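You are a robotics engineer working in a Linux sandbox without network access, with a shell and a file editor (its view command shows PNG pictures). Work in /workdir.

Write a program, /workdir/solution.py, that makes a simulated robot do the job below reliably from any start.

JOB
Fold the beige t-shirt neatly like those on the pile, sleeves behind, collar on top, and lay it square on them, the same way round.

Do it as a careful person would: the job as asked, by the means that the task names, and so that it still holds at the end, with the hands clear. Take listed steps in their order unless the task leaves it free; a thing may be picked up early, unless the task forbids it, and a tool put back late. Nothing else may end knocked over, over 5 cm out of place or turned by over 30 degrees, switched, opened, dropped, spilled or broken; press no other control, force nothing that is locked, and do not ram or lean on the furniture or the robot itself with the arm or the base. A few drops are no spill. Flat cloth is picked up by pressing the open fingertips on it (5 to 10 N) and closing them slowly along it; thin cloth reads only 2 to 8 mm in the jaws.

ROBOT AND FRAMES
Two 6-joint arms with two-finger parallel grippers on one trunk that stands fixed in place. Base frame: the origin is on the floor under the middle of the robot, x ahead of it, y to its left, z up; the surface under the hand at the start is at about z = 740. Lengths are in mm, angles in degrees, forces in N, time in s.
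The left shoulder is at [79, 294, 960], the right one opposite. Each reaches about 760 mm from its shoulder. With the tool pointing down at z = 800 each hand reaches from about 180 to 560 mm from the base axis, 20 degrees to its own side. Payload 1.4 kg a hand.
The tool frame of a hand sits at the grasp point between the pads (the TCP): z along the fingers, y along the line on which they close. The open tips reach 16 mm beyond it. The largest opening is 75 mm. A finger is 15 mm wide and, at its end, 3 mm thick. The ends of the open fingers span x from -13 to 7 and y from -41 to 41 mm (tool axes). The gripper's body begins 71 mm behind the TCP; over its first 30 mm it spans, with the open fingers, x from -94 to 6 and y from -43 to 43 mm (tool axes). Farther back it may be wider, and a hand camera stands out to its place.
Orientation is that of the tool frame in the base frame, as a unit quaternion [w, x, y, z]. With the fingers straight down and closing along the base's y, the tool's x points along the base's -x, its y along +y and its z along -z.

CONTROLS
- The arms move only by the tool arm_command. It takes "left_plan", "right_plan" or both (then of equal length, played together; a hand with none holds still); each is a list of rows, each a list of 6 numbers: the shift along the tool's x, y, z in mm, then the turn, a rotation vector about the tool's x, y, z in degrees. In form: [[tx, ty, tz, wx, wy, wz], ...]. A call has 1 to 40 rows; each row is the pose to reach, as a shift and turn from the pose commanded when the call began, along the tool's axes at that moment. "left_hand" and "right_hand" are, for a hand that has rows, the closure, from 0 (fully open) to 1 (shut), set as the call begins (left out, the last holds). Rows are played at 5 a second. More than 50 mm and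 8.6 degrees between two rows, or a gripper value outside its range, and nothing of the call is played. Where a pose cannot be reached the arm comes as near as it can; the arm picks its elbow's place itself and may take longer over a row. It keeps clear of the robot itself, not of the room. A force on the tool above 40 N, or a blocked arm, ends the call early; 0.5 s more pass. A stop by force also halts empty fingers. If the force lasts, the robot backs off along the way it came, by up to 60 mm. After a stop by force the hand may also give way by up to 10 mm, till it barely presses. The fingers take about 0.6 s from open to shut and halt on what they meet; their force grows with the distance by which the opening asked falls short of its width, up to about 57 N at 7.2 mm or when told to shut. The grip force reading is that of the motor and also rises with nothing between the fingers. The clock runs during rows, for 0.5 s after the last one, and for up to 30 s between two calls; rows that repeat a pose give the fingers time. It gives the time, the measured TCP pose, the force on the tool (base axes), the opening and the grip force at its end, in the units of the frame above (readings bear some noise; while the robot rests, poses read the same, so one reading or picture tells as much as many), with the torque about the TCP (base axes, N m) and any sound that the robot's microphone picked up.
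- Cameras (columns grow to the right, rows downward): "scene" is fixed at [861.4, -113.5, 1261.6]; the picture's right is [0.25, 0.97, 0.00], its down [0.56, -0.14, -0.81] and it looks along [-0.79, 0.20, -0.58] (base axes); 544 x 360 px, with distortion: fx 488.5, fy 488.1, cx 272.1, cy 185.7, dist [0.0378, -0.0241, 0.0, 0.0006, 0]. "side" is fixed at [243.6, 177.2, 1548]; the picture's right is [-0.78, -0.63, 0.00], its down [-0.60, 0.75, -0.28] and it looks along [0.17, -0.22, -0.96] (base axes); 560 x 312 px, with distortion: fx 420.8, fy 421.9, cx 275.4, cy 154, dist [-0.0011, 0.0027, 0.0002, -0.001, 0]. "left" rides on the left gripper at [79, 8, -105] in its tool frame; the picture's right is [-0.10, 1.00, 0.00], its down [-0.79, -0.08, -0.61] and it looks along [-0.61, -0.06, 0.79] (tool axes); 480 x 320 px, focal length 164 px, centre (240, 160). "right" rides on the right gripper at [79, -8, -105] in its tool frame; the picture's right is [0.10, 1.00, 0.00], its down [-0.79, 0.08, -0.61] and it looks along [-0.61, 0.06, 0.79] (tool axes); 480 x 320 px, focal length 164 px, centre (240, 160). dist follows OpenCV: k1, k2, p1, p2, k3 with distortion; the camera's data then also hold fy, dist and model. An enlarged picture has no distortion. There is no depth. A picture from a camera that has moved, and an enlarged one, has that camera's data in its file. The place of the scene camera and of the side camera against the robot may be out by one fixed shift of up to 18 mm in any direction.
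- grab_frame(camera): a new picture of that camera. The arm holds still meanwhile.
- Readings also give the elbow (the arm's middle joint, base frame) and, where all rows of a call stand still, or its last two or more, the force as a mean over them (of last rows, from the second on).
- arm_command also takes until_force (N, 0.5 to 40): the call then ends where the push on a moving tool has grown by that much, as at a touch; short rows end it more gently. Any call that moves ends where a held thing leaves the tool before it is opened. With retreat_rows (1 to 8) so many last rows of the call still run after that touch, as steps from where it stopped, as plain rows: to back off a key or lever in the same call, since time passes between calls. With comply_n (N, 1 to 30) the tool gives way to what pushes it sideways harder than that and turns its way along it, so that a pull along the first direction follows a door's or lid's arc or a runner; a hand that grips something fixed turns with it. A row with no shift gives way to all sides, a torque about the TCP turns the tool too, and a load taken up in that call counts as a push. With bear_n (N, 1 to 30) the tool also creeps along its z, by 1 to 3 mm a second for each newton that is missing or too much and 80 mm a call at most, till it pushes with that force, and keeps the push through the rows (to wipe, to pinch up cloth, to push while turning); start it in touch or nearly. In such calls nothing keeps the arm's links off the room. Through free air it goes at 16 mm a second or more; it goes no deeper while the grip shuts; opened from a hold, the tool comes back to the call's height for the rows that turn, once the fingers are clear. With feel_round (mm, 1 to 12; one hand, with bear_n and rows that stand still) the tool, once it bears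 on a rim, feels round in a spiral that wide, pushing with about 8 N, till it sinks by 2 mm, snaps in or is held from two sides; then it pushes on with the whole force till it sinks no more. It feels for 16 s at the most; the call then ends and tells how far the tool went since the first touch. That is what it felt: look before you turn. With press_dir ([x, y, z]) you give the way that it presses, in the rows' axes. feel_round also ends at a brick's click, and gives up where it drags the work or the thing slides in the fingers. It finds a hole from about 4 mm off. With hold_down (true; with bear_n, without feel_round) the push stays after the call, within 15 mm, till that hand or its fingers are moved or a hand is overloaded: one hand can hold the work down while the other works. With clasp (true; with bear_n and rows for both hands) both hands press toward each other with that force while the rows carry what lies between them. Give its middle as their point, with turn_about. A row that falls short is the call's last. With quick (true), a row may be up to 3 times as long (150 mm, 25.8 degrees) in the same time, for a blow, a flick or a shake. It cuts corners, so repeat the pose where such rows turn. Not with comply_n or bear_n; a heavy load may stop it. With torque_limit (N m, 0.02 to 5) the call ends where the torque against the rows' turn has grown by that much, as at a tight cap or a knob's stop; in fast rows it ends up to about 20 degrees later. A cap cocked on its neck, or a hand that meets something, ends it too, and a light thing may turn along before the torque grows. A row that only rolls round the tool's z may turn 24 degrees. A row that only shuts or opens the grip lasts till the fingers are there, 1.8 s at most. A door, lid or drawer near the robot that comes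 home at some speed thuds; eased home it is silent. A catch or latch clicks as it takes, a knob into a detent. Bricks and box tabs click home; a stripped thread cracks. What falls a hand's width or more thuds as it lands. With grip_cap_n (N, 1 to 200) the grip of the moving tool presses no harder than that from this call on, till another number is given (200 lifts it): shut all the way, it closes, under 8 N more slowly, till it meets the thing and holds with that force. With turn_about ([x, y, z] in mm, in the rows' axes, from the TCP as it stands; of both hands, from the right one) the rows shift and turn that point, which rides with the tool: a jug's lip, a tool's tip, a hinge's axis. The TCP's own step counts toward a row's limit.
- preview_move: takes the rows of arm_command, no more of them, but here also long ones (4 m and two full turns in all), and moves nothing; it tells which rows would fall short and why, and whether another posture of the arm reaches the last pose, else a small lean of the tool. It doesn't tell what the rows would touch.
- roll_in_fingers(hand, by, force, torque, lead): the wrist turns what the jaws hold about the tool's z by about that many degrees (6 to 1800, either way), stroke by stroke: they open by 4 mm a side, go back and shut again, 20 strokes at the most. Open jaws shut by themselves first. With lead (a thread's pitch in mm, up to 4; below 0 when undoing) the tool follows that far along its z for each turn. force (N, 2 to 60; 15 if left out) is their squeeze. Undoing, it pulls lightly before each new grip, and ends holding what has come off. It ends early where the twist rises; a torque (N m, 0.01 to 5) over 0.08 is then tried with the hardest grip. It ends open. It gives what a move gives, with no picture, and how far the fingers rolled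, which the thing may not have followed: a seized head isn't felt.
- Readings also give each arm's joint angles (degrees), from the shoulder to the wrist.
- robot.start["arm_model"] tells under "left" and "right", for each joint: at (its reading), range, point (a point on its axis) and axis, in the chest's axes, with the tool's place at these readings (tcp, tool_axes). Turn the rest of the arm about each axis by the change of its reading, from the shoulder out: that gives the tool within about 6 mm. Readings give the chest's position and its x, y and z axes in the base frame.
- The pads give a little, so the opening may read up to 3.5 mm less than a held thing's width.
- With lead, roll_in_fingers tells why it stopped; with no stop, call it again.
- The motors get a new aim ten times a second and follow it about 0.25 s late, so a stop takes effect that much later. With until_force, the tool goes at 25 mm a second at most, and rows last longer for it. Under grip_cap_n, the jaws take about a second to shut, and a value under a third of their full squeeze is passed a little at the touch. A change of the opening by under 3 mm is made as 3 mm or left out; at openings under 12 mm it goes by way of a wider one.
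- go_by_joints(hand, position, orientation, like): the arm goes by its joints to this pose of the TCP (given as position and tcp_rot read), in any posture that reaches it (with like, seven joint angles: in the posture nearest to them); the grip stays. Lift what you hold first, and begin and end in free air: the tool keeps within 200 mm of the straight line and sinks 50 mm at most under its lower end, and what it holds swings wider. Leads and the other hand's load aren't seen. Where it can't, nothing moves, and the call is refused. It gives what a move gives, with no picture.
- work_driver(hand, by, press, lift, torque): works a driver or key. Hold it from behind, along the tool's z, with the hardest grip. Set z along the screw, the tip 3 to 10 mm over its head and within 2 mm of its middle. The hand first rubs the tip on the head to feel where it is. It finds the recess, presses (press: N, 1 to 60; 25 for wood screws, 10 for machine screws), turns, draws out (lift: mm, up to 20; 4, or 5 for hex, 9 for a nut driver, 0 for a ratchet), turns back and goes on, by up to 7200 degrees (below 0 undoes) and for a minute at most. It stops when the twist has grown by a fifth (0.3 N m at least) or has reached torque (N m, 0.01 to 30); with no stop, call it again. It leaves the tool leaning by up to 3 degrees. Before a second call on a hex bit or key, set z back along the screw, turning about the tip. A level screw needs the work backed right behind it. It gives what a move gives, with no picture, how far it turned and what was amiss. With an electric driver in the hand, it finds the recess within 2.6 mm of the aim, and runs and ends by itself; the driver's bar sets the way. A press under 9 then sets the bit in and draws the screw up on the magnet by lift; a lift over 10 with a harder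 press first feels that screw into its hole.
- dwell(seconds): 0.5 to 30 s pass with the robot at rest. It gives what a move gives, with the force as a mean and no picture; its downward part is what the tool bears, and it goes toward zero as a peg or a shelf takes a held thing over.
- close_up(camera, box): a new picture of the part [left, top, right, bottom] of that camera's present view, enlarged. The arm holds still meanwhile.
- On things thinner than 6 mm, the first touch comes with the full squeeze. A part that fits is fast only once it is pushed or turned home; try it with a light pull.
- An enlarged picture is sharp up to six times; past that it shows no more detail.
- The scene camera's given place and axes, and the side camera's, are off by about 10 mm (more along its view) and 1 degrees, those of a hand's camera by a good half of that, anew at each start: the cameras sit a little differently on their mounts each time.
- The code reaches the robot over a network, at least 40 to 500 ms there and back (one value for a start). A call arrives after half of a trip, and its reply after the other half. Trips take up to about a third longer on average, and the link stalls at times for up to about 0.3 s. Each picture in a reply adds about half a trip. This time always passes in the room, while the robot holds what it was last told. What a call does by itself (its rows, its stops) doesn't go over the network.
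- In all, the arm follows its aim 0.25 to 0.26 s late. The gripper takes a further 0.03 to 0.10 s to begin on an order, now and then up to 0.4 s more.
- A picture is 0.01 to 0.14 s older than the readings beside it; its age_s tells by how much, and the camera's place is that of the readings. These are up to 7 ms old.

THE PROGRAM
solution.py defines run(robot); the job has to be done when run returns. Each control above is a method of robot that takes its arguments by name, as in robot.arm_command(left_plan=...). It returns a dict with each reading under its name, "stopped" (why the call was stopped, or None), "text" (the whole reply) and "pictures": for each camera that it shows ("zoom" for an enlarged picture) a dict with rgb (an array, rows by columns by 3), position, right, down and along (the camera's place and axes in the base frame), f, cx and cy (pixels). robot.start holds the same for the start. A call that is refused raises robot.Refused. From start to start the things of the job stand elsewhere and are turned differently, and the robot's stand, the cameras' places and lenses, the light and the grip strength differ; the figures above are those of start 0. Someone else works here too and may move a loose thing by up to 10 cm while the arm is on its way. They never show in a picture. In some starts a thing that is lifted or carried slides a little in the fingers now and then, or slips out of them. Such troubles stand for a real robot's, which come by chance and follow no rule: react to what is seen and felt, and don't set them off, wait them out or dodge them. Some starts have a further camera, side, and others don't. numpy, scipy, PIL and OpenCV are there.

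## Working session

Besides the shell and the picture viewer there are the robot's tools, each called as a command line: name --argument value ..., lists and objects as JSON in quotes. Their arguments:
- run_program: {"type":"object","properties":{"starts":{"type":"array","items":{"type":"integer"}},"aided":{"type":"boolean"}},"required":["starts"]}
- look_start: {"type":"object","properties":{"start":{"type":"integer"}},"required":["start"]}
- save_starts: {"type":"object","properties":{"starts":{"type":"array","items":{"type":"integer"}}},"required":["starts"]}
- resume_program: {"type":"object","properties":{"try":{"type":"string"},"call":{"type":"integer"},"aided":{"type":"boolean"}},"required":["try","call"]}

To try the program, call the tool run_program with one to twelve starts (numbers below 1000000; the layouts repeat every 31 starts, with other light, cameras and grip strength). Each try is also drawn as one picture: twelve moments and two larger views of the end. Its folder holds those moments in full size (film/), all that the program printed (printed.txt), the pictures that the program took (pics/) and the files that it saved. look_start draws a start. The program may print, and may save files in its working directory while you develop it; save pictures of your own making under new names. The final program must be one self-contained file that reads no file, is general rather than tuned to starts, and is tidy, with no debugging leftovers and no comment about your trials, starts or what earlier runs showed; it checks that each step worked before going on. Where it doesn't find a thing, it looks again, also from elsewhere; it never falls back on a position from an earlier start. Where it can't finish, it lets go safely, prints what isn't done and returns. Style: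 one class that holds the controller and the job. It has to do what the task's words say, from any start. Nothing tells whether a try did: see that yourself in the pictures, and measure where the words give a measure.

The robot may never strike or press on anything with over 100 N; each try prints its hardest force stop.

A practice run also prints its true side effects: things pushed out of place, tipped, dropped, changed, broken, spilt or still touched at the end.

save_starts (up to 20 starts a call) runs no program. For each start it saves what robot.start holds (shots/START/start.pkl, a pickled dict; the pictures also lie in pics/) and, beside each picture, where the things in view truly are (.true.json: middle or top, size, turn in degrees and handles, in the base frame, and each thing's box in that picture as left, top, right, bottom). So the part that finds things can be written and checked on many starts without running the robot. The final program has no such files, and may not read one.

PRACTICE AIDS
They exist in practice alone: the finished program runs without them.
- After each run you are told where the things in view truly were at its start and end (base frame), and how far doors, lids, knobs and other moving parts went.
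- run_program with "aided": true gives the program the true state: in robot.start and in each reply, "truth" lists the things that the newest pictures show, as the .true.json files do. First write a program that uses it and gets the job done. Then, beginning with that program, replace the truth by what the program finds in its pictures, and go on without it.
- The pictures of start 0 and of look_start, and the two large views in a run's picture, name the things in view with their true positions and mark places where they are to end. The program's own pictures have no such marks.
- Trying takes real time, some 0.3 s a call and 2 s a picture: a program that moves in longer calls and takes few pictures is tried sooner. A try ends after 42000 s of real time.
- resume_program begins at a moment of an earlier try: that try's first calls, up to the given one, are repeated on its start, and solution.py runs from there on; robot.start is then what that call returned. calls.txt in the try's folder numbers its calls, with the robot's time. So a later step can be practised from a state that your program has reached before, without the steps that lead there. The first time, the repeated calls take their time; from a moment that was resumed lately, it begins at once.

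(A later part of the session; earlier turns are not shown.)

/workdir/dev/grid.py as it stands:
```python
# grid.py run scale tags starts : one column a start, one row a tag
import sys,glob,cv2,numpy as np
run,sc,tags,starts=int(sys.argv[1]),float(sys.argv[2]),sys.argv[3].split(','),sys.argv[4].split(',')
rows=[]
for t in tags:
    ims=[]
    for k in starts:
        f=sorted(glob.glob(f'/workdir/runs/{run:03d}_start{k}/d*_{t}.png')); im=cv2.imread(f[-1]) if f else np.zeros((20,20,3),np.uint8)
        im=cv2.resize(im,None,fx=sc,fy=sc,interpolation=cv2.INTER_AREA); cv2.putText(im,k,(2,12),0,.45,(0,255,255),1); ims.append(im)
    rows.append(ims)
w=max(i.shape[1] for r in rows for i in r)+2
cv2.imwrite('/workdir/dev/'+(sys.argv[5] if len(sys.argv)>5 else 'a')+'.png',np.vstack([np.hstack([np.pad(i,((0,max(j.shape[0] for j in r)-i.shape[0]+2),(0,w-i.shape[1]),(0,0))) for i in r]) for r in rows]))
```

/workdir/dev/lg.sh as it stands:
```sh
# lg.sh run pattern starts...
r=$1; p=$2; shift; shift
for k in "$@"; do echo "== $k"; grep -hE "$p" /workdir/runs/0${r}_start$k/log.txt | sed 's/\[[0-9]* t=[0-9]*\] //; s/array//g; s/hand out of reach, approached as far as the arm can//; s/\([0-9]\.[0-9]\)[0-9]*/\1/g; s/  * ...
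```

run_program --starts '[0,1,3,5,6,9,15,16,22,23,25,27]' --aided true

```text
start 0: the program ran to its end; ended at 141 s after 88 calls; force stops 0; side effects: none; picture: runs/021_start0/film.png
truly, at the start (base frame, mm): beige t-shirt middle [494.0, 53.0, 742.0], its own corners (two of the hem, then the upper outer ends) [[315.0, -168.0, 742.0], [227.0, 153.0, 742.0], [538.0, 327.0, 743.0], [671.0, -160.0, 743.0]], the middle of its top edge [690.0, 107.0, 742.0], 100% lying open; side handle middle [444.0, 470.0, 762.0], turned -75.0 degrees; water pan middle [230.0, 458.0, 772.0], turned -75.0 degrees; lid knob middle [343.0, 499.0, 757.0], turned -75.0 degrees; handle rest middle [438.0, 494.0, 750.0], turned -75.0 degrees; side handle middle [431.0, 518.0, 762.0], turned -75.0 degrees; folded beige t-shirt middle [522.0, -326.0, 771.0], turned -80.0 degrees; folded beige t-shirt middle [523.0, -318.0, 750.0], turned -83.0 degrees
truly, at the end (base frame, mm): beige t-shirt middle [517.0, -302.0, 797.0], its own corners (two of the hem, then the upper outer ends) [[597.0, -275.0, 798.0], [612.0, -346.0, 791.0], [534.0, -277.0, 792.0], [555.0, -360.0, 783.0]], the middle of its top edge [612.0, -280.0, 785.0], 26% lying open; water pan middle [230.0, 458.0, 772.0], turned -75.0 degrees; lid knob middle [343.0, 499.0, 757.0], turned -75.0 degrees; fire door middle [148.0, 594.0, 784.0], turned -75.0 degrees; handle rest middle [438.0, 494.0, 750.0], turned -75.0 degrees; folded beige t-shirt middle [522.0, -326.0, 771.0], turned -80.0 degrees; folded beige t-shirt middle [523.0, -318.0, 750.0], turned -83.0 degrees; parts stand middle [123.0, 678.0, 763.0], turned -75.0 degrees

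start 1: the program ran to its end; ended at 170 s after 88 calls; force stops 0; side effects: none; picture: runs/021_start1/film.png
truly, at the start (base frame, mm): beige t-shirt middle [494.0, 124.0, 742.0], its own corners (two of the hem, then the upper outer ends) [[315.0, -98.0, 742.0], [227.0, 224.0, 742.0], [538.0, 398.0, 743.0], [671.0, -89.0, 743.0]], the middle of its top edge [690.0, 178.0, 742.0], 100% lying open; folded beige t-shirt middle [508.0, -275.0, 771.0], turned -81.0 degrees; folded beige t-shirt middle [509.0, -267.0, 750.0], turned -84.0 degrees; water pan middle [230.0, 529.0, 772.0], turned -75.0 degrees; side handle middle [444.0, 541.0, 762.0], turned -75.0 degrees; lid knob middle [343.0, 570.0, 757.0], turned -75.0 degrees; handle rest middle [438.0, 565.0, 750.0], turned -75.0 degrees; side handle middle [431.0, 589.0, 762.0], turned -75.0 degrees
truly, at the end (base frame, mm): beige t-shirt middle [499.0, -260.0, 798.0], its own corners (two of the hem, then the upper outer ends) [[535.0, -189.0, 810.0], [581.0, -286.0, 798.0], [540.0, -241.0, 787.0], [537.0, -326.0, 783.0]], the middle of its top edge [602.0, -235.0, 783.0], 27% lying open; water pan middle [230.0, 529.0, 772.0], turned -75.0 degrees; lid knob middle [343.0, 570.0, 757.0], turned -75.0 degrees; side handle middle [431.0, 589.0, 762.0], turned -75.0 degrees; fire door middle [148.0, 664.0, 784.0], turned -75.0 degrees; folded beige t-shirt middle [508.0, -275.0, 771.0], turned -81.0 degrees; handle rest middle [438.0, 565.0, 750.0], turned -75.0 degrees; folded beige t-shirt middle [509.0, -267.0, 750.0], turned -84.0 degrees; smoker lid middle [349.0, 717.0, 775.0], turned -75.0 degrees; parts stand middle [123.0, 748.0, 763.0], turned -75.0 degrees

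start 3: the program ran to its end; ended at 156 s after 90 calls; force stops 0; side effects: none; picture: runs/021_start3/film.png
truly, at the start (base frame, mm): beige t-shirt middle [459.0, 89.0, 742.0], its own corners (two of the hem, then the upper outer ends) [[279.0, -133.0, 742.0], [191.0, 188.0, 742.0], [503.0, 363.0, 743.0], [636.0, -124.0, 743.0]], the middle of its top edge [654.0, 142.0, 742.0], 100% lying open; side handle middle [409.0, 505.0, 762.0], turned -75.0 degrees; lid knob middle [307.0, 535.0, 757.0], turned -75.0 degrees; water pan middle [194.0, 493.0, 772.0], turned -75.0 degrees; handle rest middle [402.0, 530.0, 750.0], turned -75.0 degrees; side handle middle [396.0, 554.0, 762.0], turned -75.0 degrees; folded beige t-shirt middle [482.0, -295.0, 771.0], turned -81.0 degrees; folded beige t-shirt middle [482.0, -288.0, 750.0], turned -83.0 degrees
truly, at the end (base frame, mm): beige t-shirt middle [480.0, -302.0, 795.0], its own corners (two of the hem, then the upper outer ends) [[579.0, -246.0, 783.0], [545.0, -326.0, 794.0], [480.0, -279.0, 789.0], [510.0, -332.0, 783.0]], the middle of its top edge [592.0, -288.0, 783.0], 30% lying open; water pan middle [194.0, 493.0, 772.0], turned -75.0 degrees; folded beige t-shirt middle [482.0, -295.0, 771.0], turned -81.0 degrees; folded beige t-shirt middle [482.0, -288.0, 750.0], turned -83.0 degrees

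start 5: the program ran to its end; ended at 151 s after 91 calls; force stops 0; side effects: none; picture: runs/021_start5/film.png
truly, at the start (base frame, mm): beige t-shirt middle [459.0, -53.0, 742.0], its own corners (two of the hem, then the upper outer ends) [[279.0, -274.0, 742.0], [191.0, 47.0, 742.0], [503.0, 221.0, 743.0], [636.0, -266.0, 743.0]], the middle of its top edge [654.0, 1.0, 742.0], 100% lying open; water pan middle [194.0, 352.0, 772.0], turned -75.0 degrees; side handle middle [409.0, 364.0, 762.0], turned -75.0 degrees; lid knob middle [307.0, 393.0, 757.0], turned -75.0 degrees; handle rest middle [402.0, 388.0, 750.0], turned -75.0 degrees; side handle middle [396.0, 412.0, 762.0], turned -75.0 degrees; folded beige t-shirt middle [478.0, -476.0, 771.0], turned -73.0 degrees; folded beige t-shirt middle [478.0, -466.0, 750.0], turned -76.0 degrees
truly, at the end (base frame, mm): beige t-shirt middle [479.0, -479.0, 796.0], its own corners (two of the hem, then the upper outer ends) [[532.0, -387.0, 802.0], [579.0, -529.0, 788.0], [537.0, -494.0, 783.0], [505.0, -517.0, 789.0]], the middle of its top edge [574.0, -437.0, 783.0], 29% lying open; water pan middle [194.0, 352.0, 772.0], turned -75.0 degrees; smoker lid middle [314.0, 540.0, 775.0], turned -75.0 degrees; side handle middle [396.0, 412.0, 762.0], turned -75.0 degrees; folded beige t-shirt middle [478.0, -476.0, 771.0], turned -73.0 degrees; folded beige t-shirt middle [478.0, -466.0, 750.0], turned -76.0 degrees; parts stand middle [88.0, 572.0, 763.0], turned -75.0 degrees; leaflet middle [606.0, 605.0, 873.0], turned -75.0 degrees

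start 6: the program ran to its end; ended at 177 s after 90 calls; force stops 0; side effects: none; picture: runs/021_start6/film.png
truly, at the start (base frame, mm): beige t-shirt middle [459.0, 160.0, 742.0], its own corners (two of the hem, then the upper outer ends) [[279.0, -62.0, 742.0], [191.0, 259.0, 742.0], [503.0, 433.0, 743.0], [636.0, -54.0, 743.0]], the middle of its top edge [654.0, 213.0, 742.0], 100% lying open; folded beige t-shirt middle [487.0, -283.0, 771.0], turned -88.0 degrees; folded beige t-shirt middle [489.0, -277.0, 750.0], turned -90.0 degrees; water pan middle [194.0, 564.0, 772.0], turned -75.0 degrees; side handle middle [409.0, 576.0, 762.0], turned -75.0 degrees; lid knob middle [307.0, 605.0, 757.0], turned -75.0 degrees; handle rest middle [402.0, 600.0, 750.0], turned -75.0 degrees; side handle middle [396.0, 624.0, 762.0], turned -75.0 degrees
truly, at the end (base frame, mm): beige t-shirt middle [486.0, -270.0, 796.0], its own corners (two of the hem, then the upper outer ends) [[562.0, -232.0, 803.0], [556.0, -323.0, 789.0], [515.0, -246.0, 796.0], [511.0, -324.0, 783.0]], the middle of its top edge [594.0, -265.0, 790.0], 28% lying open; water pan middle [194.0, 564.0, 772.0], turned -75.0 degrees; lid knob middle [307.0, 605.0, 757.0], turned -75.0 degrees; side handle middle [409.0, 576.0, 762.0], turned -75.0 degrees; side handle middle [396.0, 624.0, 762.0], turned -75.0 degrees; handle rest middle [402.0, 600.0, 750.0], turned -75.0 degrees; folded beige t-shirt middle [487.0, -283.0, 771.0], turned -88.0 degrees; folded beige t-shirt middle [489.0, -277.0, 750.0], turned -90.0 degrees; fire door middle [112.0, 700.0, 784.0], turned -75.0 degrees; smoker lid middle [314.0, 752.0, 775.0], turned -75.0 degrees

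start 9: the program ran to its end; ended at 176 s after 91 calls; force stops 0; side effects: none; picture: runs/021_start9/film.png
truly, at the start (base frame, mm): beige t-shirt middle [459.0, 18.0, 742.0], its own corners (two of the hem, then the upper outer ends) [[279.0, -204.0, 742.0], [191.0, 118.0, 742.0], [503.0, 292.0, 743.0], [636.0, -195.0, 743.0]], the middle of its top edge [654.0, 72.0, 742.0], 100% lying open; side handle middle [409.0, 435.0, 762.0], turned -75.0 degrees; lid knob middle [307.0, 464.0, 757.0], turned -75.0 degrees; water pan middle [194.0, 423.0, 772.0], turned -75.0 degrees; handle rest middle [402.0, 459.0, 750.0], turned -75.0 degrees; side handle middle [396.0, 483.0, 762.0], turned -75.0 degrees; folded beige t-shirt middle [471.0, -390.0, 771.0], turned -86.0 degrees; folded beige t-shirt middle [473.0, -384.0, 750.0], turned -89.0 degrees; smoker lid middle [314.0, 611.0, 775.0], turned -75.0 degrees
truly, at the end (base frame, mm): beige t-shirt middle [468.0, -393.0, 794.0], its own corners (two of the hem, then the upper outer ends) [[556.0, -319.0, 794.0], [552.0, -451.0, 792.0], [494.0, -387.0, 798.0], [505.0, -451.0, 783.0]], the middle of its top edge [580.0, -377.0, 783.0], 29% lying open; water pan middle [194.0, 423.0, 772.0], turned -75.0 degrees; folded beige t-shirt middle [471.0, -406.0, 771.0], turned -89.0 degrees; folded beige t-shirt middle [473.0, -400.0, 750.0], turned -91.0 degrees; parts stand middle [88.0, 642.0, 763.0], turned -75.0 degrees; leaflet middle [606.0, 675.0, 873.0], turned -75.0 degrees

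start 15: the program ran to its end; ended at 148 s after 90 calls; force stops 0; side effects: none; picture: runs/021_start15/film.png
truly, at the start (base frame, mm): beige t-shirt middle [459.0, 18.0, 742.0], its own corners (two of the hem, then the upper outer ends) [[279.0, -204.0, 742.0], [191.0, 118.0, 742.0], [503.0, 292.0, 743.0], [636.0, -195.0, 743.0]], the middle of its top edge [654.0, 72.0, 742.0], 100% lying open; folded beige t-shirt middle [519.0, -383.0, 771.0], turned -62.0 degrees; folded beige t-shirt middle [521.0, -376.0, 750.0], turned -65.0 degrees; water pan middle [194.0, 423.0, 772.0], turned -75.0 degrees; side handle middle [409.0, 435.0, 762.0], turned -75.0 degrees; lid knob middle [307.0, 464.0, 757.0], turned -75.0 degrees; handle rest middle [402.0, 459.0, 750.0], turned -75.0 degrees; side handle middle [396.0, 483.0, 762.0], turned -75.0 degrees
truly, at the end (base frame, mm): beige t-shirt middle [515.0, -400.0, 797.0], its own corners (two of the hem, then the upper outer ends) [[553.0, -351.0, 790.0], [610.0, -423.0, 785.0], [513.0, -381.0, 786.0], [545.0, -422.0, 783.0]], the middle of its top edge [606.0, -347.0, 783.0], 28% lying open; lid knob middle [307.0, 464.0, 757.0], turned -75.0 degrees; water pan middle [194.0, 423.0, 772.0], turned -75.0 degrees; side handle middle [409.0, 435.0, 762.0], turned -75.0 degrees; handle rest middle [402.0, 459.0, 750.0], turned -75.0 degrees; smoker lid middle [314.0, 611.0, 775.0], turned -75.0 degrees; fire door middle [112.0, 558.0, 784.0], turned -75.0 degrees; folded beige t-shirt middle [519.0, -383.0, 771.0], turned -62.0 degrees; folded beige t-shirt middle [521.0, -376.0, 750.0], turned -65.0 degrees; parts stand middle [88.0, 642.0, 763.0], turned -75.0 degrees; leaflet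 middle [606.0, 675.0, 873.0], turned -75.0 degrees

start 16: the program ran to its end; ended at 145 s after 88 calls; force stops 0; side effects: none; picture: runs/021_start16/film.png
truly, at the start (base frame, mm): beige t-shirt middle [530.0, 89.0, 742.0], its own corners (two of the hem, then the upper outer ends) [[350.0, -133.0, 742.0], [262.0, 188.0, 742.0], [574.0, 363.0, 743.0], [707.0, -124.0, 743.0]], the middle of its top edge [725.0, 142.0, 742.0], 100% lying open; folded beige t-shirt middle [551.0, -345.0, 771.0], turned -85.0 degrees; water pan middle [265.0, 493.0, 772.0], turned -75.0 degrees; folded beige t-shirt middle [552.0, -338.0, 750.0], turned -87.0 degrees; lid knob middle [378.0, 535.0, 757.0], turned -75.0 degrees; side handle middle [480.0, 505.0, 762.0], turned -75.0 degrees
truly, at the end (base frame, mm): beige t-shirt middle [550.0, -351.0, 796.0], its own corners (two of the hem, then the upper outer ends) [[633.0, -313.0, 802.0], [595.0, -395.0, 800.0], [580.0, -335.0, 787.0], [589.0, -389.0, 782.0]], the middle of its top edge [647.0, -344.0, 783.0], 28% lying open; water pan middle [265.0, 493.0, 772.0], turned -75.0 degrees; lid knob middle [378.0, 535.0, 757.0], turned -75.0 degrees; fire door middle [183.0, 629.0, 784.0], turned -75.0 degrees; side handle middle [480.0, 505.0, 762.0], turned -75.0 degrees; side handle middle [466.0, 554.0, 762.0], turned -75.0 degrees; handle rest middle [473.0, 530.0, 750.0], turned -75.0 degrees; smoker lid middle [385.0, 682.0, 775.0], turned -75.0 degrees; folded beige t-shirt middle [551.0, -345.0, 771.0], turned -85.0 degrees; folded beige t-shirt middle [552.0, -338.0, 750.0], turned -87.0 degrees; parts stand middle [158.0, 713.0, 763.0], turned -75.0 degrees

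start 22: the program ran to its end; ended at 146 s after 90 calls; force stops 0; side effects: none; picture: runs/021_start22/film.png
truly, at the start (base frame, mm): beige t-shirt middle [459.0, -53.0, 742.0], its own corners (two of the hem, then the upper outer ends) [[279.0, -274.0, 742.0], [191.0, 47.0, 742.0], [503.0, 221.0, 743.0], [636.0, -266.0, 743.0]], the middle of its top edge [654.0, 1.0, 742.0], 100% lying open; water pan middle [194.0, 352.0, 772.0], turned -75.0 degrees; lid knob middle [307.0, 393.0, 757.0], turned -75.0 degrees; side handle middle [409.0, 364.0, 762.0], turned -75.0 degrees; folded beige t-shirt middle [473.0, -506.0, 771.0], turned -92.0 degrees; folded beige t-shirt middle [475.0, -501.0, 750.0], turned -94.0 degrees; handle rest middle [402.0, 388.0, 750.0], turned -75.0 degrees; side handle middle [396.0, 412.0, 762.0], turned -75.0 degrees
truly, at the end (base frame, mm): beige t-shirt middle [479.0, -486.0, 793.0], its own corners (two of the hem, then the upper outer ends) [[572.0, -482.0, 783.0], [538.0, -532.0, 799.0], [485.0, -451.0, 791.0], [515.0, -546.0, 783.0]], the middle of its top edge [593.0, -499.0, 777.0], 29% lying open; water pan middle [194.0, 352.0, 772.0], turned -75.0 degrees; side handle middle [409.0, 364.0, 762.0], turned -75.0 degrees; handle rest middle [402.0, 388.0, 750.0], turned -75.0 degrees; folded beige t-shirt middle [473.0, -506.0, 771.0], turned -92.0 degrees; folded beige t-shirt middle [475.0, -501.0, 750.0], turned -94.0 degrees; leaflet middle [606.0, 605.0, 873.0], turned -75.0 degrees

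start 23: the program ran to its end; ended at 177 s after 87 calls; force stops 0; side effects: none; picture: runs/021_start23/film.png
truly, at the start (base frame, mm): beige t-shirt middle [459.0, -53.0, 742.0], its own corners (two of the hem, then the upper outer ends) [[279.0, -274.0, 742.0], [191.0, 47.0, 742.0], [503.0, 221.0, 743.0], [636.0, -266.0, 743.0]], the middle of its top edge [654.0, 1.0, 742.0], 100% lying open; water pan middle [194.0, 352.0, 772.0], turned -75.0 degrees; side handle middle [409.0, 364.0, 762.0], turned -75.0 degrees; lid knob middle [307.0, 393.0, 757.0], turned -75.0 degrees; folded beige t-shirt middle [551.0, -476.0, 771.0], turned -100.0 degrees; folded beige t-shirt middle [554.0, -472.0, 750.0], turned -102.0 degrees; handle rest middle [402.0, 388.0, 750.0], turned -75.0 degrees; side handle middle [396.0, 412.0, 762.0], turned -75.0 degrees
truly, at the end (base frame, mm): beige t-shirt middle [563.0, -469.0, 796.0], its own corners (two of the hem, then the upper outer ends) [[628.0, -436.0, 796.0], [623.0, -548.0, 800.0], [631.0, -497.0, 783.0], [604.0, -535.0, 782.0]], the middle of its top edge [661.0, -478.0, 791.0], 27% lying open; lid knob middle [307.0, 393.0, 757.0], turned -75.0 degrees; water pan middle [194.0, 352.0, 772.0], turned -75.0 degrees; smoker lid middle [314.0, 540.0, 775.0], turned -75.0 degrees; side handle middle [396.0, 412.0, 762.0], turned -75.0 degrees; fire door middle [112.0, 488.0, 784.0], turned -75.0 degrees; side handle middle [409.0, 364.0, 762.0], turned -75.0 degrees; handle rest middle [402.0, 388.0, 750.0], turned -75.0 degrees; parts stand middle [88.0, 572.0, 763.0], turned -75.0 degrees; folded beige t-shirt middle [551.0, -476.0, 771.0], turned -100.0 degrees; folded beige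 t-shirt middle [554.0, -472.0, 750.0], turned -102.0 degrees; leaflet middle [606.0, 605.0, 873.0], turned -75.0 degrees

start 25: the program ran to its end; ended at 150 s after 87 calls; force stops 0; side effects: none; picture: runs/021_start25/film.png
truly, at the start (base frame, mm): beige t-shirt middle [530.0, 89.0, 742.0], its own corners (two of the hem, then the upper outer ends) [[350.0, -133.0, 742.0], [262.0, 188.0, 742.0], [574.0, 363.0, 743.0], [707.0, -124.0, 743.0]], the middle of its top edge [725.0, 142.0, 742.0], 100% lying open; water pan middle [265.0, 493.0, 772.0], turned -75.0 degrees; lid knob middle [378.0, 535.0, 757.0], turned -75.0 degrees; side handle middle [480.0, 505.0, 762.0], turned -75.0 degrees; handle rest middle [473.0, 530.0, 750.0], turned -75.0 degrees; side handle middle [466.0, 554.0, 762.0], turned -75.0 degrees; folded beige t-shirt middle [551.0, -290.0, 771.0], turned -70.0 degrees; folded beige t-shirt middle [550.0, -280.0, 750.0], turned -73.0 degrees
truly, at the end (base frame, mm): beige t-shirt middle [547.0, -300.0, 795.0], its own corners (two of the hem, then the upper outer ends) [[626.0, -233.0, 783.0], [655.0, -336.0, 796.0], [584.0, -269.0, 788.0], [569.0, -330.0, 783.0]], the middle of its top edge [645.0, -265.0, 784.0], 28% lying open; water pan middle [265.0, 493.0, 772.0], turned -75.0 degrees; side handle middle [480.0, 505.0, 762.0], turned -75.0 degrees; handle rest middle [473.0, 530.0, 750.0], turned -75.0 degrees; smoker lid middle [385.0, 682.0, 775.0], turned -75.0 degrees; folded beige t-shirt middle [551.0, -290.0, 771.0], turned -70.0 degrees; folded beige t-shirt middle [550.0, -280.0, 750.0], turned -73.0 degrees; parts stand middle [158.0, 713.0, 763.0], turned -75.0 degrees

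start 27: the program ran to its end; ended at 150 s after 85 calls; force stops 0; side effects: none; picture: runs/021_start27/film.png
truly, at the start (base frame, mm): beige t-shirt middle [494.0, 53.0, 742.0], its own corners (two of the hem, then the upper outer ends) [[315.0, -168.0, 742.0], [227.0, 153.0, 742.0], [538.0, 327.0, 743.0], [671.0, -160.0, 743.0]], the middle of its top edge [690.0, 107.0, 742.0], 100% lying open; side handle middle [444.0, 470.0, 762.0], turned -75.0 degrees; water pan middle [230.0, 458.0, 772.0], turned -75.0 degrees; lid knob middle [343.0, 499.0, 757.0], turned -75.0 degrees; handle rest middle [438.0, 494.0, 750.0], turned -75.0 degrees; side handle middle [431.0, 518.0, 762.0], turned -75.0 degrees; folded beige t-shirt middle [576.0, -368.0, 771.0], turned -87.0 degrees; folded beige t-shirt middle [578.0, -362.0, 750.0], turned -90.0 degrees
truly, at the end (base frame, mm): beige t-shirt middle [578.0, -373.0, 796.0], its own corners (two of the hem, then the upper outer ends) [[631.0, -321.0, 807.0], [642.0, -429.0, 788.0], [594.0, -372.0, 786.0], [613.0, -416.0, 784.0]], the middle of its top edge [675.0, -361.0, 783.0], 28% lying open; water pan middle [230.0, 458.0, 772.0], turned -75.0 degrees; fire door middle [148.0, 594.0, 784.0], turned -75.0 degrees; folded beige t-shirt middle [576.0, -368.0, 771.0], turned -87.0 degrees; folded beige t-shirt middle [578.0, -362.0, 750.0], turned -90.0 degrees; parts stand middle [123.0, 678.0, 763.0], turned -75.0 degrees
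```

```bash
cd /workdir; sh dev/lg.sh 21 "ONPILE|VARIANT|Error|\.\. |agree" 0 1 3 5 6 9 15 16 22 23 25 27 | cut -c1-150; python3 dev/grid.py 21 0.85 final,sides 0,1,3,5,6,9 a; python3 dev/grid.py 21 0.85 final,sides 15,16,22,23,25,27 b
```

```text
== 0
VARIANT 25 {'high': 190, 'end': -30} {'apex': 130}
agree [0.9, 0.9]
ONPILE [[-100, -40], [77, -66], [114, 108], [-96, 113], [97, 30]] 46.0
== 1
VARIANT 5 {'high': 140, 'tuck': True, 'end': -58} {'apex': 130}
agree [0.9, 0.9]
ONPILE [[-102, -53], [67, -93], [115, 97], [-103, 105], [99, 25]] 42.0
== 3
VARIANT 25 {'high': 190, 'end': -30} {'apex': 150, 'pull': 18}
agree [0.9, 0.7]
ONPILE [[-97, -107], [92, -107], [110, 87], [-92, 93], [110, -10]] 40.0
== 5
VARIANT 5 {'high': 140, 'tuck': True, 'end': -58} {'apex': 150, 'pull': 18}
agree [0.9, 0.7]
ONPILE [[-67, -77], [81, -122], [109, 94], [-107, 99], [103, 9]] 50.0
== 6
VARIANT 5 {'high': 190, 'end': -30} {'apex': 130}
agree [0.9, 0.8]
ONPILE [[-106, -64], [73, -92], [117, 97], [-88, 111], [108, 14]] 47.0
== 9
VARIANT 25 {'high': 140, 'tuck': True, 'end': -58} {'apex': 130}
 .. None ["left : row 6 (row 6: the arm would meet the robot's body; short by 33.0 mm and 0.0 degrees)"]
agree [0.9, 0.9]
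ONPILE [[-105, -79], [85, -81], [115, 106], [-104, 98], [109, 27]] 36.0
== 15
VARIANT 5 {'high': 190, 'end': -30} {'apex': 150, 'pull': 18}
agree [1.0, 0.8]
ONPILE [[-91, -84], [78, -107], [98, 80], [-120, 87], [94, -9]] 64.0
== 16
VARIANT 25 {'high': 140, 'tuck': True, 'end': -58} {'apex': 150, 'pull': 18}
agree [0.9, 0.8]
ONPILE [[-105, -78], [76, -119], [110, 90], [-91, 93], [96, -7]] 42.0
== 22
VARIANT 25 {'high': 190, 'end': -30} {'apex': 130}
 .. None ["left : row 6 (row 6: the arm would meet the robot's body; short by 15.0 mm and 0.0 degrees)"]
agree [0.9, 0.8]
ONPILE [[-104, -68], [85, -83], [135, 98], [-82, 122], [120, 11]] 40.0
 .. None ['left : row 25 (row 25: the arm is stretched; short by 6.0 mm and 4.0 degrees)']
 .. None ['left : row 4 (row 4: the arm is stretched; short by 2.0 mm and 4.0 degrees)']
 .. None ['left : row 1 (row 1: the arm is stretched; short by 24.0 mm and 7.0 degrees)']
== 23
VARIANT 5 {'high': 140, 'tuck': True, 'end': -58} {'apex': 130}
agree [0.9, 0.8]
ONPILE [[-97, -37], [78, -109], [115, 103], [-98, 86], [109, 17]] 41.0
 .. None ['left : row 24 (row 24: the arm is stretched; short by 4.0 mm and 4.0 degrees)']
 .. None ['left : row 6 (row 6: the arm is stretched; short by 3.0 mm and 5.0 degrees)']
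 .. None ['left : row 1 (row 1: the arm is stretched; short by 18.0 mm and 7.0 degrees)']
== 25
VARIANT 25 {'high': 190, 'end': -30} {'apex': 150, 'pull': 18}
agree [0.9, 0.8]
ONPILE [[-94, -95], [83, -115], [93, 88], [-108, 88], [97, -9]] 40.0
== 27
VARIANT 5 {'high': 140, 'tuck': True, 'end': -58} {'apex': 150, 'pull': 18}
agree [0.9, 0.9]
ONPILE [[-91, -100], [68, -111], [121, 87], [-91, 93], [99, 2]] 48.0
```

View /workdir/dev/a.png

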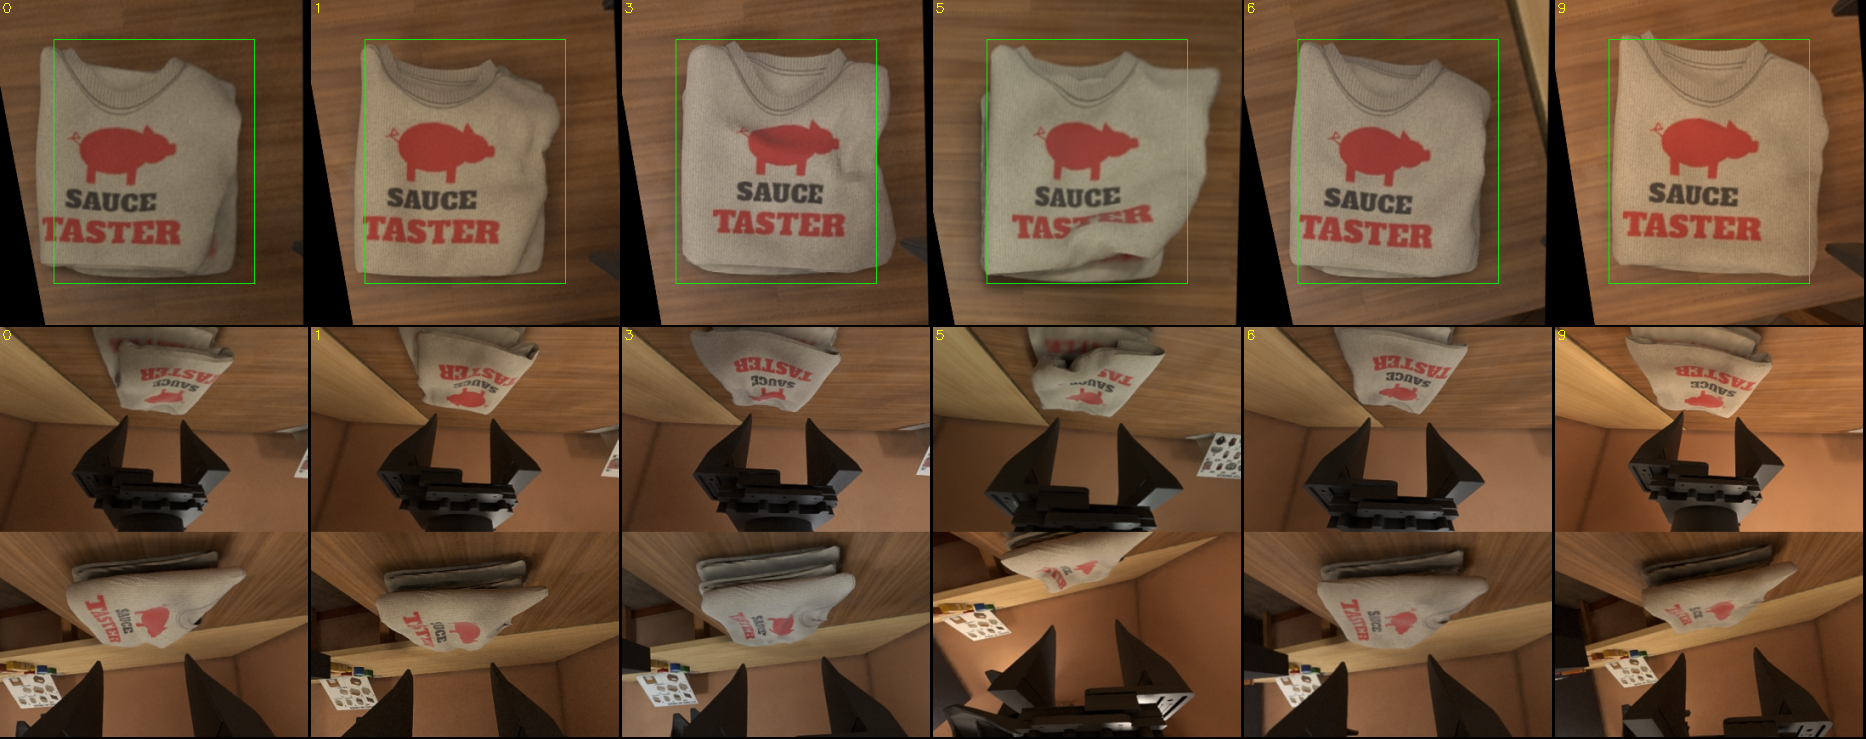

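View /workdir/dev/b.png

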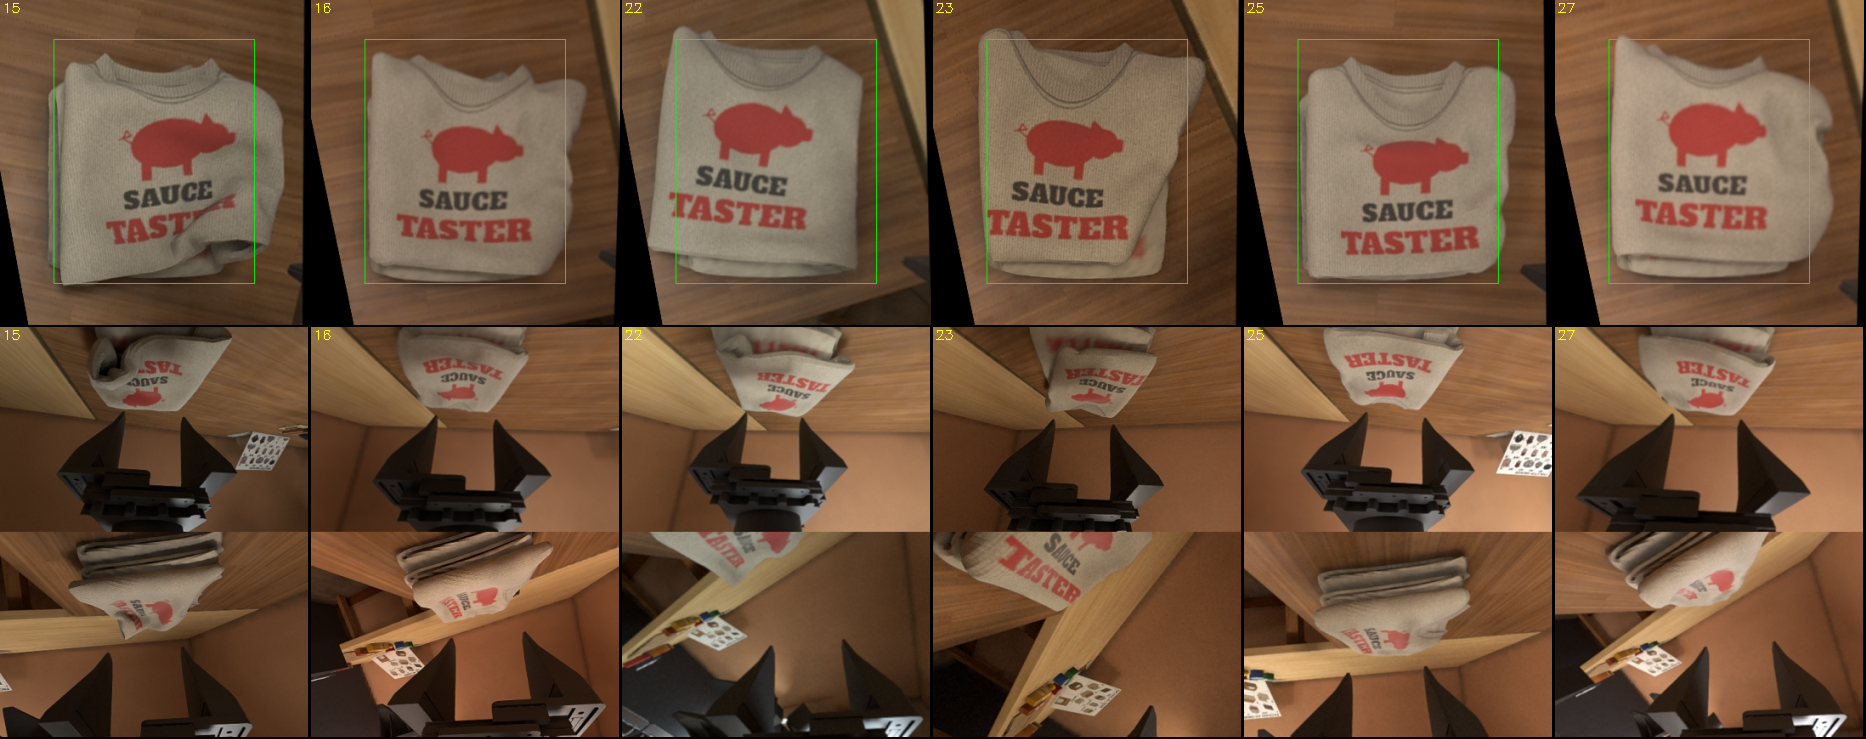

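```bash
cd /workdir; sh dev/lg.sh 21 "TRUTH (half)|left edge|put |shut" 0 3 5 9 15 16 22 23 25 27 | cut -c1-150; grep -h refit runs/021_start{0,3,5,9,15,16,22,23,25,27}/log.txt | awk '$(NF-1)!="]"' | awk '{print $(NF-3),$(NF-2),$(NF-1),$NF}' | paste - - | head -20; python3 dev/grid.py 21 0.55 top_half,top_left,top_drawn 0,5,9,15,16,23 a
```

```text
== 0
shut {'left': (([ 0.2, -0.1, -1.3]), 2.9), 'right': (([1.3, 0.4, 2.3]), 2.9)}
TRUTH half hemR,hemL,cuffL,cuffR [[380, -160], [386, 163], [360, 247], [350, -255]] neck [443, -6] top 29.0
shut {'left': (([-3.7, -1.9, 0.6]), 2.2)}
shut {'right': (([-4.5, 3.6, 2.4]), 2.5)}
left edge 340.0 273.0 near far 224.0 445.5 yaw -0.3
shut {'right': (([ 0.1, -6.5, 1.6]), 2.5)}
put [327.5 -66.8] 76.4 2.5 [ 0.2 0.6 -0.7]
== 3
shut {'left': (([-0.3, 1.6, 4.2]), 3.2), 'right': (([2.6, 2.5, 1.4]), 1.6)}
TRUTH half hemR,hemL,cuffL,cuffR [[422, -149], [401, 161], [359, 244], [347, -257]] neck [440, -8] top 24.0
shut {'left': (([ 0.2, -4.2, 3.1]), 2.4)}
shut {'right': (([-3.3, 4.8, 2.1]), 2.4)}
left edge 346.2 263.0 near far 227.0 459.0 yaw 3.9
shut {'right': (([-0.4, -8.5, 2. ]), 4.0)}
put [327.2 -71.7] 66.7 3.6 [ 0.1 0.7 -0.7]
== 5
shut {'left': (([-1.3, -2.9, 1.4]), 2.0), 'right': (([10.1, 1.1, 3.9]), 3.1)}
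TRUTH half hemR,hemL,cuffL,cuffR [[360, -156], [365, 165], [350, 257], [345, -245]] neck [435, 5] top 36.0
shut {'left': (([-5.4, 3.1, -2. ]), 1.7)}
shut {'right': (([0.5, 1. , 3.9]), 2.4)}
left edge 337.9 276.0 near far 219.0 450.0 yaw 0.5
shut {'right': (([-0.6, -6.4, 1.8]), 4.4)}
put [326.5 -71.2] 66.3 4.1 [ 0.3 0.4 -0.9]
== 9
shut {'left': (([-0.3, 3.5, 3.6]), 2.2), 'right': (([3.8, 2.3, 2.4]), 2.1)}
TRUTH half hemR,hemL,cuffL,cuffR [[425, -136], [419, 150], [368, 246], [363, -255]] neck [452, -6] top 27.0
shut {'left': (([-4.3, -0.3, -0.3]), 1.5)}
shut {'right': (([-2.4, 4.1, 1.8]), 6.5)}
left edge 340.9 284.0 near far 224.0 448.5 yaw 1.3
shut {'right': (([ -2.3, -11.4, -0.6]), 5.1)}
put [335.5 -72. ] 66.8 4.6 [ 0.2 0.7 -0.7]
== 15
shut {'left': (([-2.8, -3.1, 6.2]), 1.6), 'right': (([4.1, 1.7, 2.5]), 3.0)}
TRUTH half hemR,hemL,cuffL,cuffR [[366, -165], [360, 151], [354, 253], [351, -249]] neck [441, 2] top 34.0
shut {'left': (([ 0.1, -1.2, 2.3]), 2.2)}
shut {'right': (([-1.9, 3.4, 2.8]), 2.2)}
left edge 342.3 264.5 near far 223.0 455.5 yaw 12.5
shut {'right': (([ 3.4, -4.6, 2.1]), 4.4)}
put [328.3 -75.5] 73.7 4.2 [ 0.3 0.4 -0.9]
== 16
shut {'left': (([-2.7, 0.8, -0.1]), 2.6), 'right': (([-3.8, -1.8, -0.3]), 2.0)}
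TRUTH half hemR,hemL,cuffL,cuffR [[376, -157], [352, 158], [361, 248], [350, -254]] neck [442, -5] top 34.0
shut {'left': (([-2.4, -0.3, 0.4]), 2.3)}
shut {'right': (([0.8, 5. , 4.4]), 3.0)}
left edge 345.0 255.0 near far 228.0 453.0 yaw 0.9
shut {'right': (([-2.2, -5.4, 3.1]), 3.6)}
put [327.4 -74.9] 70.9 3.3 [ 0.3 0.6 -0.7]
== 22
shut {'left': (([-2.4, 1.5, 3.7]), 2.6), 'right': (([15. , 4.8, 4. ]), 3.3)}
TRUTH half hemR,hemL,cuffL,cuffR [[415, -136], [410, 148], [361, 249], [362, -251]] neck [450, -1] top 29.0
shut {'left': (([ 6.7, -4.3, 1.4]), 2.6)}
shut {'right': (([1.3, 7.1, 2.4]), 3.0)}
left edge 373.7 281.0 near far 255.0 485.5 yaw 9.7
shut {'right': (([ 3.7, -6.6, 1. ]), 3.3)}
put [327.1 -64.1] 71.1 3.0 [ 0.4 0.5 -0.8]
== 23
shut {'left': (([-0.2, -2. , 4. ]), 2.1), 'right': (([5.7, 1.5, 1.9]), 3.0)}
TRUTH half hemR,hemL,cuffL,cuffR [[361, -158], [350, 157], [348, 254], [353, -248]] neck [438, 3] top 41.0
shut {'left': (([-1.7, -1.6, -0.1]), 2.3)}
shut {'right': (([-3.9, 4.3, 2.2]), 3.0)}
left edge 324.0 253.0 near far 209.0 427.0 yaw -8.4
shut {'right': (([-5.8, -5.8, 0.7]), 3.7)}
put [327.3 -67. ] 75.4 3.3 [ 0.5 0.5 -0.7]
== 25
shut {'left': (([3. , 0.8, 1.1]), 2.7), 'right': (([-1.1, -1.2, -0.5]), 2.7)}
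TRUTH half hemR,hemL,cuffL,cuffR [[392, -156], [408, 162], [360, 252], [353, -250]] neck [444, 1] top 30.0
shut {'left': (([-1.4, -2. , 1.7]), 2.3)}
shut {'right': (([-3.7, 6.6, 2.5]), 2.7)}
left edge 334.5 256.0 near far 218.0 441.0 yaw 4.4
shut {'right': (([ 4.6, -6. , 3.4]), 4.2)}
put [327.5 -74.8] 68.6 4.0 [ 0.2 0.6 -0.8]
== 27
shut {'left': (([1.4, 1. , 1.4]), 2.6), 'right': (([-3.3, -2.3, -0.5]), 1.9)}
TRUTH half hemR,hemL,cuffL,cuffR [[371, -171], [365, 153], [367, 243], [359, -260]] neck [449, -10] top 32.0
shut {'left': (([-4.8, -2. , -2.5]), 1.9)}
shut {'right': (([-2.3, 3.5, 1.8]), 1.9)}
left edge 348.0 264.0 near far 230.0 458.0 yaw 3.0
shut {'right': (([-0.8, -7. , 1.5]), 3.2)}
put [325.1 -75.9] 70.8 2.9 [ 0.4 0.6 -0.7]
400. 400. 218.3] 306	80.2 92.2 218.6] 290
400. 400. 210.3] 258	82.2 77.7 210.4] 262
400. 400. 207.9] 333	400. 400. 213.1] 289
93.4 102.1 213.3] 285	400. 400. 209.9] 315
84. 83.1 209.7] 301	400. 400. 212.2] 261
83.9 78.1 213.3] 233	400. 400. 210.2] 286
86.1 75.3 209.7] 273	400. 400. 216.2] 287
82.8 77.5 216.7] 275	83.9 74.3 216.9] 284
89.4 86.4 213.5] 298	
```

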